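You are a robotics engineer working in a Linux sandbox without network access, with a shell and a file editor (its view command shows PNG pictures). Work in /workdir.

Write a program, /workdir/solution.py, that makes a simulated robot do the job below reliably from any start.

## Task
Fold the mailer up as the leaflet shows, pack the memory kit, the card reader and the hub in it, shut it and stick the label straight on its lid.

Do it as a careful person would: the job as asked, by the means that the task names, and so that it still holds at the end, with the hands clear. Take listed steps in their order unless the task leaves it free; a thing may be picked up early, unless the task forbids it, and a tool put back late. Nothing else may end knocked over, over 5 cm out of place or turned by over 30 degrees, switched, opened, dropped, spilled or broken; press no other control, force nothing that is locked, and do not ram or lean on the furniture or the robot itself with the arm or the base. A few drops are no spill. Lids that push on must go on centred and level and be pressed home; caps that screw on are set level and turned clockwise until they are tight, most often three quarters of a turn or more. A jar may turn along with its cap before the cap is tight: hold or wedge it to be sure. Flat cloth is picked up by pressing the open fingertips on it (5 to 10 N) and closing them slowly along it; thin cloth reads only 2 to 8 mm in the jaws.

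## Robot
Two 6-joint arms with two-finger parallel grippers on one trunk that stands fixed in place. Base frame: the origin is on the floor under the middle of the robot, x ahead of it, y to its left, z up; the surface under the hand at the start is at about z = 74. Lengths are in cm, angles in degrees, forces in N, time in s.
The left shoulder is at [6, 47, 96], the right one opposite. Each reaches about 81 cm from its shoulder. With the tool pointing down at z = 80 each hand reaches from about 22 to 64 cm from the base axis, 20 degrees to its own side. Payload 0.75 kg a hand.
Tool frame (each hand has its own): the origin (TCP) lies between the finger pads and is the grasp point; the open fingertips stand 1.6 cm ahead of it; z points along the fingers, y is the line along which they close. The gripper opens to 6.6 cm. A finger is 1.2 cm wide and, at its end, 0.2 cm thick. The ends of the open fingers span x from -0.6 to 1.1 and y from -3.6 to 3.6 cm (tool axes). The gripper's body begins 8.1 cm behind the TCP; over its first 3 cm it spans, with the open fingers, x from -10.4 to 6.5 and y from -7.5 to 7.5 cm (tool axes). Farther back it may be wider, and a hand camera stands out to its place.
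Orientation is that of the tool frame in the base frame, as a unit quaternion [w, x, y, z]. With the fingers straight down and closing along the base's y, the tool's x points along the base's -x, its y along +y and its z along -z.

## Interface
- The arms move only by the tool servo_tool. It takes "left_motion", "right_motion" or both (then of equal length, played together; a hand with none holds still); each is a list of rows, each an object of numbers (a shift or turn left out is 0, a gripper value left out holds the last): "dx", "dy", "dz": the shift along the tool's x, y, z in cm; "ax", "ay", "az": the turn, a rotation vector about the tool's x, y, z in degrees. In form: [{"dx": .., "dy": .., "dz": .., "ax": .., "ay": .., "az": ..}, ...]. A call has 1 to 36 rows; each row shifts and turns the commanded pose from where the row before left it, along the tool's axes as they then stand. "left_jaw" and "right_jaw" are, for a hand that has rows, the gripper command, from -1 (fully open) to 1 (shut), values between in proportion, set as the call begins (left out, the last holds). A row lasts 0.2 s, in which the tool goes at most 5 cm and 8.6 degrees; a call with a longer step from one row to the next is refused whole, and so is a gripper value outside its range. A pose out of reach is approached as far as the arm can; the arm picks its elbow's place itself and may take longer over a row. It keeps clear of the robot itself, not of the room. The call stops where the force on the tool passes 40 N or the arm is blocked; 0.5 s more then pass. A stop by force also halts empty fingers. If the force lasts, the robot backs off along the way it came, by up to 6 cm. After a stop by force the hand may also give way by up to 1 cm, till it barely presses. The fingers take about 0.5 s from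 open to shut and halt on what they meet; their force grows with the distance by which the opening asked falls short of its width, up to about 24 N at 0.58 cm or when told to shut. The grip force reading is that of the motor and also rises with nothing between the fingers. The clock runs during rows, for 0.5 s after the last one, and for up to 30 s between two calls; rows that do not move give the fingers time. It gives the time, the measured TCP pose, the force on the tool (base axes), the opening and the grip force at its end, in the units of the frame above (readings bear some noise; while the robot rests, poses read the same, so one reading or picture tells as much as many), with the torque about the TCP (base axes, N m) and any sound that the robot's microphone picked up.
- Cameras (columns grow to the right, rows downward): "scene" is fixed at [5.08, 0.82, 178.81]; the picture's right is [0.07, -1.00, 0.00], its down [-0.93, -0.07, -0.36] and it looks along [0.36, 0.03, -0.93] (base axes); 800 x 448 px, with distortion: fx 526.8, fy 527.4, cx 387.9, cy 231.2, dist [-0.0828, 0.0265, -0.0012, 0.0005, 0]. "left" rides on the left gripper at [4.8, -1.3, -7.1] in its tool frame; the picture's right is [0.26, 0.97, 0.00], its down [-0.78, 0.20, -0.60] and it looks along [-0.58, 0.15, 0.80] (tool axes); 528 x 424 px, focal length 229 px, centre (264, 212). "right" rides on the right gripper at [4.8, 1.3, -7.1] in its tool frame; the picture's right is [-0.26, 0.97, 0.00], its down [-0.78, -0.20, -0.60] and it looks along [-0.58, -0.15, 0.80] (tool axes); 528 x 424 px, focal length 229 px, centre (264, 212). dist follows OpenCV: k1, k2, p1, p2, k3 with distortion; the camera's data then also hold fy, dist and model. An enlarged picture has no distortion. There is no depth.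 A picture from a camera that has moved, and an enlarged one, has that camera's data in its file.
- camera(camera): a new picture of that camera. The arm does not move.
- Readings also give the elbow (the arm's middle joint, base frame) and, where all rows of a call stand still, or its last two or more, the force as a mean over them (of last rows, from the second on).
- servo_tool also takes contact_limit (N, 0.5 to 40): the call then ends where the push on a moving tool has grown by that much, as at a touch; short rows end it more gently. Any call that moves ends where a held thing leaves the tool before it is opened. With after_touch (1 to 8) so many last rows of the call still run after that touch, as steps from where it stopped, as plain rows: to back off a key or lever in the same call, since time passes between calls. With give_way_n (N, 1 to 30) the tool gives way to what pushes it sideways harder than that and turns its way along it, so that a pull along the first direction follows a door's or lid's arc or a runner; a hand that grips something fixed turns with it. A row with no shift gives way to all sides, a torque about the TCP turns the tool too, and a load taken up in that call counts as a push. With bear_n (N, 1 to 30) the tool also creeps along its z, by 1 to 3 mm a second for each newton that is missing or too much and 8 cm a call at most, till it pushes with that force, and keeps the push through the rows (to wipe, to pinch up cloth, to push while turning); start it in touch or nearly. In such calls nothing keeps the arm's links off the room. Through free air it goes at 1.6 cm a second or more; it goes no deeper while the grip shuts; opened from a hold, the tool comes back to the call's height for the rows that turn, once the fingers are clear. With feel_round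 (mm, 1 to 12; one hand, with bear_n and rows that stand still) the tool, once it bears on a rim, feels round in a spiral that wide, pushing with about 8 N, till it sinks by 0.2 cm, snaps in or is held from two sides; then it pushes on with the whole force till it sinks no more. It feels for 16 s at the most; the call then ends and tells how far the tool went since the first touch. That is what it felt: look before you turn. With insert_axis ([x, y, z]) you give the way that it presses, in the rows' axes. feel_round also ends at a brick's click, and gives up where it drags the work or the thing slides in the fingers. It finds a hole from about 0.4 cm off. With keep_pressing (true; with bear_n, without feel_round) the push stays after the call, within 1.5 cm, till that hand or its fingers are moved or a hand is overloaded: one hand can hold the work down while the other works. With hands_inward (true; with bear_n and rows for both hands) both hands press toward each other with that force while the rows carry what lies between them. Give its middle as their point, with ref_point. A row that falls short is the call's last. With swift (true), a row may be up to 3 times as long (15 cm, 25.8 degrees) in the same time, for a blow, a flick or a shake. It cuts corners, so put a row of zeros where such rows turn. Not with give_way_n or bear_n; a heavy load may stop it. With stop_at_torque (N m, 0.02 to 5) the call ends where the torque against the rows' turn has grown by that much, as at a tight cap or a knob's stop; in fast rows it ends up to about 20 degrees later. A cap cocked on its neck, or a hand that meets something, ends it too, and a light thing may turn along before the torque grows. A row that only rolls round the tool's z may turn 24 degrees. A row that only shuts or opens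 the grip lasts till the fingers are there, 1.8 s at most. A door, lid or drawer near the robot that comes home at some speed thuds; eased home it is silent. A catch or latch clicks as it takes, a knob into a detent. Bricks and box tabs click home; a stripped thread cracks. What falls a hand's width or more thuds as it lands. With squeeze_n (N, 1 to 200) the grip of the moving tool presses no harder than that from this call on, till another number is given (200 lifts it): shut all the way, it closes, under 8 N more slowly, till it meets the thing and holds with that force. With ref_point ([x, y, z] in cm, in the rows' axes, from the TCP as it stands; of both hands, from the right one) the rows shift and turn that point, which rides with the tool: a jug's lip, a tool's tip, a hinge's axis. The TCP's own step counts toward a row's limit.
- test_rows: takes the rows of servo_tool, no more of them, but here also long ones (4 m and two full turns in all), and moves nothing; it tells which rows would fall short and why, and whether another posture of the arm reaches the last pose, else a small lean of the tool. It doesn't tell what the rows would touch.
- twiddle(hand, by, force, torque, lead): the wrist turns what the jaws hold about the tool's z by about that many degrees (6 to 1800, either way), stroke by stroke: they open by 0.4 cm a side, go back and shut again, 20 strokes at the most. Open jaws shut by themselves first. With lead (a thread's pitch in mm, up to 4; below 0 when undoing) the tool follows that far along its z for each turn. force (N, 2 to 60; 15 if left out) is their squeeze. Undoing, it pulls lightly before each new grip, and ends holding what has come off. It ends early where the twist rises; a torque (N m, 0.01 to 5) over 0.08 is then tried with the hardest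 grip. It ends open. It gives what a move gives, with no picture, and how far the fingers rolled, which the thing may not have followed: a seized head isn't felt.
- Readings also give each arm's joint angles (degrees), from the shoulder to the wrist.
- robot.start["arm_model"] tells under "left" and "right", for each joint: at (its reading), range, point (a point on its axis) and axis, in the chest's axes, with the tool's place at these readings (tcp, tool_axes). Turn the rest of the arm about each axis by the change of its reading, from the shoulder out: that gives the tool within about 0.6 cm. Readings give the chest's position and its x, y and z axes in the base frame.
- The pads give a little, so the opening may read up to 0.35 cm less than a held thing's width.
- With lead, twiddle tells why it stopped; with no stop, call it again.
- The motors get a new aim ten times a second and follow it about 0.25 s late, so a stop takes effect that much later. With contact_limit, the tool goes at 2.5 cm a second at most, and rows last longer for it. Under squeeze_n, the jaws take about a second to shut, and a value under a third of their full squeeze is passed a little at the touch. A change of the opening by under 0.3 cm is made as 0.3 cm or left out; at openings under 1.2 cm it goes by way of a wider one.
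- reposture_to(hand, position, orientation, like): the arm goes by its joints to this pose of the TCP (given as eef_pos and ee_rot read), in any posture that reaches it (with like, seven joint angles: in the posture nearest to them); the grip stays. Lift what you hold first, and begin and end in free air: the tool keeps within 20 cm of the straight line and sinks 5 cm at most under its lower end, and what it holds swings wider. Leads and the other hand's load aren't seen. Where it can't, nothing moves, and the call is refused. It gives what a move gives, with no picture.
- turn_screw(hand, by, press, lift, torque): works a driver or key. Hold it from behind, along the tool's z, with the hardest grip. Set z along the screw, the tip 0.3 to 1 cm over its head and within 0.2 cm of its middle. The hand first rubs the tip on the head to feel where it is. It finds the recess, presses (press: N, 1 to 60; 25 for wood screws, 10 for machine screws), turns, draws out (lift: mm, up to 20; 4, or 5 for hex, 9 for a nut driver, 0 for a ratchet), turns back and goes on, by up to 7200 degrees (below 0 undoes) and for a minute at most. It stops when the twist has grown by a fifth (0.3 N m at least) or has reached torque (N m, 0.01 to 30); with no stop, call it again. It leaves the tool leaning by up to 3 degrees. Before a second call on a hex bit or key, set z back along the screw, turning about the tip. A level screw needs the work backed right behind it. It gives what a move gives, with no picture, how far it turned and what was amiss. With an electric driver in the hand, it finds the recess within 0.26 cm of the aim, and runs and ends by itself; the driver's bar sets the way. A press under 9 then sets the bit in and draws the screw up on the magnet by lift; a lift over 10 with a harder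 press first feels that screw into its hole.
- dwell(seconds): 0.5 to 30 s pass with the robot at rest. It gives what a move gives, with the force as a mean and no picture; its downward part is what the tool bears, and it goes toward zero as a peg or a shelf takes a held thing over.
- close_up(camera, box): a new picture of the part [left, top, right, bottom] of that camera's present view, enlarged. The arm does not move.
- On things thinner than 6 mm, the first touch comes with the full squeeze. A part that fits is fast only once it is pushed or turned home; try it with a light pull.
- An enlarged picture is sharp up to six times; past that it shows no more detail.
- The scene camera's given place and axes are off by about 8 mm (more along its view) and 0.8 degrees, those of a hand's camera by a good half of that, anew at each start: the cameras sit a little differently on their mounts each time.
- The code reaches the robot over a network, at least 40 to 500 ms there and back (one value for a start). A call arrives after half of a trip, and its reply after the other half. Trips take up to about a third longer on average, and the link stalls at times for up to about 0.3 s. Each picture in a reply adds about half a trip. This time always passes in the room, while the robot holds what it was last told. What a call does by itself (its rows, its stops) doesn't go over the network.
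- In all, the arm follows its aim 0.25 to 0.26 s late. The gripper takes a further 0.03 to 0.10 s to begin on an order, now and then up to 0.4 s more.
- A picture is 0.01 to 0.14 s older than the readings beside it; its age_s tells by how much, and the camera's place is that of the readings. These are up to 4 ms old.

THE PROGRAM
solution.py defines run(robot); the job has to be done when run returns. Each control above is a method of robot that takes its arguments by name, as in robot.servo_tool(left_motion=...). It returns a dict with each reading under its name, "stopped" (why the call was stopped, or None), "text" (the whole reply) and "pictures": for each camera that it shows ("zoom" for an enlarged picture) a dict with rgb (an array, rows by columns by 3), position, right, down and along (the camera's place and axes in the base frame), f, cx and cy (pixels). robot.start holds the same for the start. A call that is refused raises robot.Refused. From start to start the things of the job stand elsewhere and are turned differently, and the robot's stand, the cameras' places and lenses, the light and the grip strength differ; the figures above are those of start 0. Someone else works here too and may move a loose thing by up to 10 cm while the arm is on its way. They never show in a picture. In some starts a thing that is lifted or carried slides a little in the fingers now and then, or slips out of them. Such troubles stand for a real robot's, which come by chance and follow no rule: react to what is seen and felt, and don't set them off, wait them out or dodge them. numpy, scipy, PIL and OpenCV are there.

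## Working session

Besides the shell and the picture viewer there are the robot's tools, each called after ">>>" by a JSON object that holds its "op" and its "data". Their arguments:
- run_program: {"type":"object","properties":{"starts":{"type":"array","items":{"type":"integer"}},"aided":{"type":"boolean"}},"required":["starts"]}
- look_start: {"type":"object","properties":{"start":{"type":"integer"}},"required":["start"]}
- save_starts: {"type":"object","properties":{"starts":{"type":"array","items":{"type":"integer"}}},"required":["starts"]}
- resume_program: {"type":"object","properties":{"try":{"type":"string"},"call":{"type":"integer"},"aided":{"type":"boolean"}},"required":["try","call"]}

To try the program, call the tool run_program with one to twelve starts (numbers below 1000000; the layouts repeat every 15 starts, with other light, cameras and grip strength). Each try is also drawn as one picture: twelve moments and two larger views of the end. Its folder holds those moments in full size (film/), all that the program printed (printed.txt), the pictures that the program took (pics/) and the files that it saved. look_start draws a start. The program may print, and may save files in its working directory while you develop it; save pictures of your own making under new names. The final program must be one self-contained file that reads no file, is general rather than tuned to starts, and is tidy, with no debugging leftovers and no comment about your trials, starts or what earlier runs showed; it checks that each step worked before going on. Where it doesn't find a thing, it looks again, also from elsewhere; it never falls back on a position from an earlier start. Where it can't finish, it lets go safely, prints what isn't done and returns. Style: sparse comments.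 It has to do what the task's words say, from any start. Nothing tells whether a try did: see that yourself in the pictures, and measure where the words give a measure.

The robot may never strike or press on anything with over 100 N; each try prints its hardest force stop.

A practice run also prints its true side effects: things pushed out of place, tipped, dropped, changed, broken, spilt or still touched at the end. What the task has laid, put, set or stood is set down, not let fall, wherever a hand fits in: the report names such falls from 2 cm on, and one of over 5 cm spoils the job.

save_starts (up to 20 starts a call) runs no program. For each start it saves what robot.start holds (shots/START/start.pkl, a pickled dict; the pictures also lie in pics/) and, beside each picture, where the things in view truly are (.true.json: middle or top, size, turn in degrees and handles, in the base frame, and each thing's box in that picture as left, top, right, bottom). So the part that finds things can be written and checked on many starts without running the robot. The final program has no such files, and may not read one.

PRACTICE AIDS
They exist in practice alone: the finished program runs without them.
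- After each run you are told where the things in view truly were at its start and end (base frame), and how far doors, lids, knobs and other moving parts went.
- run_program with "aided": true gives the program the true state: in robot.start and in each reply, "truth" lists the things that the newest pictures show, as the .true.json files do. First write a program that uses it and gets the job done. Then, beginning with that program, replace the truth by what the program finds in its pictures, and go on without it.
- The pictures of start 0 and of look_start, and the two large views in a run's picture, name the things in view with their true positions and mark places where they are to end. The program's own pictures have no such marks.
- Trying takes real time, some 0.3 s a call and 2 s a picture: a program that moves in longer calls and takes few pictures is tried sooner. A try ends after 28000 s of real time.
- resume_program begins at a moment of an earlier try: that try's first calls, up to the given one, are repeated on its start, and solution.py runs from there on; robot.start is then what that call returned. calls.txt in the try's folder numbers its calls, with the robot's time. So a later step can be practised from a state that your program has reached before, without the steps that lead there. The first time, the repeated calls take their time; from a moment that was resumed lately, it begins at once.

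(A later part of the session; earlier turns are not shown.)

```bash
cd /workdir && ls && ls dev; wc -l dev/*.py
```

```text
dev
old
pics
runs
shots
solution.py
start0
base.py
cfg.py
data.py
dbg.py
dry.py
e1.py
e10.py
e11.py
e12.py
e13.py
e14.py
e15.py
e16.py
e17.py
e18.py
e19.py
e2.py
e20.py
e21.py
e22.py
e23.py
e3.py
e4.py
e5.py
e6.py
e7.py
e8.py
e9.py
ex.py
ex_066.py
fold.py
job.py
job_042.py
job_066.py
kin.py
l.sh
last.sh
lay.py
lay2.py
lf.sh
load.py
ls.sh
match.py
mk.sh
model.py
model_066.py
mont.py
mot.py
mot_066.py
place.py
plan.py
rect.py
steps.py
tplan.py
tvis.py
vis.py
vis_066.py
    11 dev/base.py
     1 dev/cfg.py
    36 dev/data.py
    12 dev/dbg.py
    42 dev/dry.py
    31 dev/e1.py
    18 dev/e10.py
    11 dev/e11.py
     3 dev/e12.py
     7 dev/e13.py
     8 dev/e14.py
     8 dev/e15.py
     9 dev/e16.py
     7 dev/e17.py
     7 dev/e18.py
     3 dev/e19.py
    19 dev/e2.py
     3 dev/e20.py
     9 dev/e21.py
     5 dev/e22.py
    13 dev/e23.py
    13 dev/e3.py
    14 dev/e4.py
    18 dev/e5.py
    24 dev/e6.py
     2 dev/e7.py
    26 dev/e8.py
    26 dev/e9.py
   111 dev/ex.py
    61 dev/ex_066.py
   224 dev/fold.py
   185 dev/job.py
   176 dev/job_042.py
   237 dev/job_066.py
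    37 dev/kin.py
    24 dev/lay.py
     8 dev/lay2.py
     3 dev/load.py
    25 dev/match.py
    43 dev/model.py
    49 dev/model_066.py
    13 dev/mont.py
   110 dev/mot.py
   112 dev/mot_066.py
    42 dev/place.py
    24 dev/plan.py
    10 dev/rect.py
    14 dev/steps.py
    16 dev/tplan.py
    14 dev/tvis.py
   196 dev/vis.py
   130 dev/vis_066.py
  2250 total
```

```bash
cd /workdir/dev && cat mk.sh cfg.py base.py kin.py model.py
```

```text
cd /workdir/dev; cat base.py kin.py model.py vis.py match.py mot.py fold.py place.py job.py steps.py ex.py $@ > ../solution.py
ORACLE=True
import numpy as np, cv2, pickle, copy, re
from functools import lru_cache, partial
from types import SimpleNamespace
from scipy.spatial.transform import Rotation as Rot
from scipy.optimize import least_squares
np.set_printoptions(precision=2, suppress=True, linewidth=160)
def qR(q): return Rot.from_quat([q[1],q[2],q[3],q[0]]).as_matrix()
def rv(R): return np.degrees(Rot.from_matrix(R).as_rotvec())
def Rv(v): return Rot.from_rotvec(np.radians(np.asarray(v,float))).as_matrix()
def Rz(a): return Rv([0,0,a])
DOWN=np.diag([-1.,1,-1])
class Chain:
    """Forward and inverse kinematics of one arm, joint angles in degrees."""
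    def __init__(s, model, chest):
        keep=[0,1,3,4,5,6]
        s.at=np.array(model['at'])[keep]; s.range=np.array(model['range'])[keep]
        s.point=np.array(model['point'])[keep]+chest
        s.axis=np.array(model['axis'])[keep]; s.axis/=np.linalg.norm(s.axis,axis=1)[:,None]
        s.tcp=np.array(model['tcp'])+chest
        u,_,vt=np.linalg.svd(np.array(model['tool_axes']).T); s.R=u@vt
    def frames(s,q):
        R=np.eye(3); t=np.zeros(3); pts=[]; axs=[]
        for a,p,d in zip(s.axis,s.point,np.radians(q-s.at)):
            pts.append(R@p+t); axs.append(R@a)
            S=cv2.Rodrigues(a*d)[0]; t=t+R@(p-S@p); R=R@S
        return R@s.tcp+t,R@s.R,np.array(pts),np.array(axs)
    def fk(s,q): return s.frames(q)[:2]
    def spare(s,tcp,along):
        """How far, in cm, tool points with the directions of their fingers are from full reach and from a straight wrist."""
        _,_,P,_=s.frames(np.array([0,s.range[1,1]-2,90,0,0,0])); shoulder,elbow,wrist=P[[1,2,4]]
        upper,fore=np.linalg.norm(elbow-shoulder),np.linalg.norm(wrist-elbow)
        W=tcp-along*np.linalg.norm(s.tcp-s.point[4])-shoulder; rise=W[...,2]-(elbow-shoulder)[2]
        bent=np.hypot(*(elbow-shoulder)[:2])+np.sqrt(np.maximum(fore**2-rise**2,0))
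        far=np.where(rise<fore*(elbow-shoulder)[2]/upper,bent,99)
        out,d=np.hypot(W[...,0],W[...,1]),np.linalg.norm(W,axis=-1)
        slope=np.arctan2(W[...,2],out)-np.arccos(np.clip((fore**2+d**2-upper**2)/(2*fore*d),-1,1))
        bend=np.degrees(np.arccos(np.cos(slope)*(W*along)[...,:2].sum(-1)/out+np.sin(slope)*along[...,2]))
        return np.minimum(np.minimum(far,np.sqrt(np.maximum((upper+fore-1.5)**2-W[...,2]**2,0)))-out,(bend-6)/4)
    def ik(s,pose,q):
        q=np.array(q,float)
        for _ in range(30):
            p,R,pts,axs=s.frames(q)
            e=np.r_[pose[0]-p,rv(pose[1]@R.T)]
            if np.abs(e).max()<1e-3: break
            J=np.vstack([np.cross(axs,p-pts).T*np.pi/180,axs.T])
            d=np.linalg.solve(J.T@J+1e-5*np.eye(6),J.T@e)
            q=np.clip(q+d*min(1,20/np.abs(d).max()),s.range[:,0]+2,s.range[:,1]-2)
        return q
def _half(side):
    m=lambda P:[(side*u,v) for u,v in P]; n='R' if side>0 else 'L'; ax=(0,-side,0)
    ear=[(8.99,5.75),(13.4,5.75),(13.87,6.2),(13.87,10.15),(11.3,11.55),(8.99,11.55)]
    return {'outer'+n:('floor',(side*9.33,0),ax,m([(9.33,-5.52),(15.84,-5.52),(15.84,5.52),(9.33,5.52)])),
            'top'+n:('outer'+n,(side*15.84,0),ax,m([(15.84,-5.2),(16.5,-5.1),(16.5,5.1),(15.84,5.2)])),
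            'inner'+n:('top'+n,(side*16.5,0),ax,m([(16.5,-5.1),(22.7,-4.82),(22.7,4.82),(16.5,5.1)])),
            'earF'+n:('front',(side*8.99,0),ax,m([(u,-v) for u,v in ear])),
            'earB'+n:('back',(side*8.99,0),ax,m(ear)),
            'wing'+n:('lid',(side*8.14,0),ax,m([(8.14,12.1),(9.3,12.4),(10.4,12.9),(11.4,13.65),(12.3,14.6),(13.72,16.7),(13.72,19.75),(8.14,21.7)]))}
def _rect(u,v0,v1): return [(-u,v0),(u,v0),(u,v1),(-u,v1)]
PANELS={'floor':(None,(0,0),(1,0,0),_rect(9.33,-5.41,5.41)),
        'front':('floor',(0,-5.41),(-1,0,0),_rect(8.99,-11.8,-5.41)),
        'back':('floor',(0,5.41),(1,0,0),_rect(8.99,5.41,11.87)),
        'lid':('back',(0,11.87),(1,0,0),_rect(8.17,11.87,22.25)),
        'flap':('lid',(0,22.25),(1,0,0),[(-7.68,22.25),(7.68,22.25),(7.68,26.2),(7.1,27.6),(5.7,28.2),(-5.7,28.2),(-7.1,27.6),(-7.68,26.2)]),
        **_half(1),**_half(-1)}
HINGES=list(PANELS)[1:]
def panel_frames(ang):
    T={None:(np.eye(3),np.zeros(3))}
    for n,(par,h,ax,_) in PANELS.items():
        R,t=T[par]; S=cv2.Rodrigues(np.array(ax,float)*np.radians(ang.get(n,0)))[0]; h=np.array([*h,.15])
        T[n]=R@S,t+R@(h-S@h)
    return T
def on_panel(ang,n,u,v,w=.15):
    R,t=panel_frames(ang)[n]; return R@[u,v,w]+t
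def _hull(a,b,step=2.):
    n=lambda d:np.linspace(0,1,int(d/step)+2)
    out=[]
    for t in n(abs(a[4]-b[4])):
        x0,x1,y0,y1,z=np.array(a)*(1-t)+np.array(b)*t
        out+=[(x0+(x1-x0)*i,y0+(y1-y0)*j,z) for i in n(x1-x0) for j in n(y1-y0) if t in(0,1) or i in(0,1) or j in (0,1)]
    return np.array(out)
@lru_cache(None)
def _hand(h,width):
    o=width/2; cy=-1.4 if h=='left' else 1.4
    finger=_hull((-.6,.6,o,o+.2,1.6),(-2.5,2.5,o+.3,o+2.7,-4.7))
    return np.vstack([finger,finger*[1,-1,1],_hull((-2.2,2.2,-7.5,7.5,-8.1),(-3,3,-7.5,7.5,-11)),
                      _hull((4.2,6.5,cy-1.2,cy+1.2,-6.6),(3,6.5,cy-1.2,cy+1.2,-9.2)),_hull((-9,-6,-2.2,2.2,-9.5),(-10.5,-2,-2.2,2.2,-14))])
def hand_parts(h,width): return _hand(h,round(width))
def ori(az,tu=0,tv=0):
    # fingers down, hand camera toward azimuth az, top leaning to +u by tu and to +v by tv
    return Rv([-tv,0,0])@Rv([0,tu,0])@Rz(az+180)@DOWN
def cs(a): return np.cos(np.radians(a)),np.sin(np.radians(a))
```

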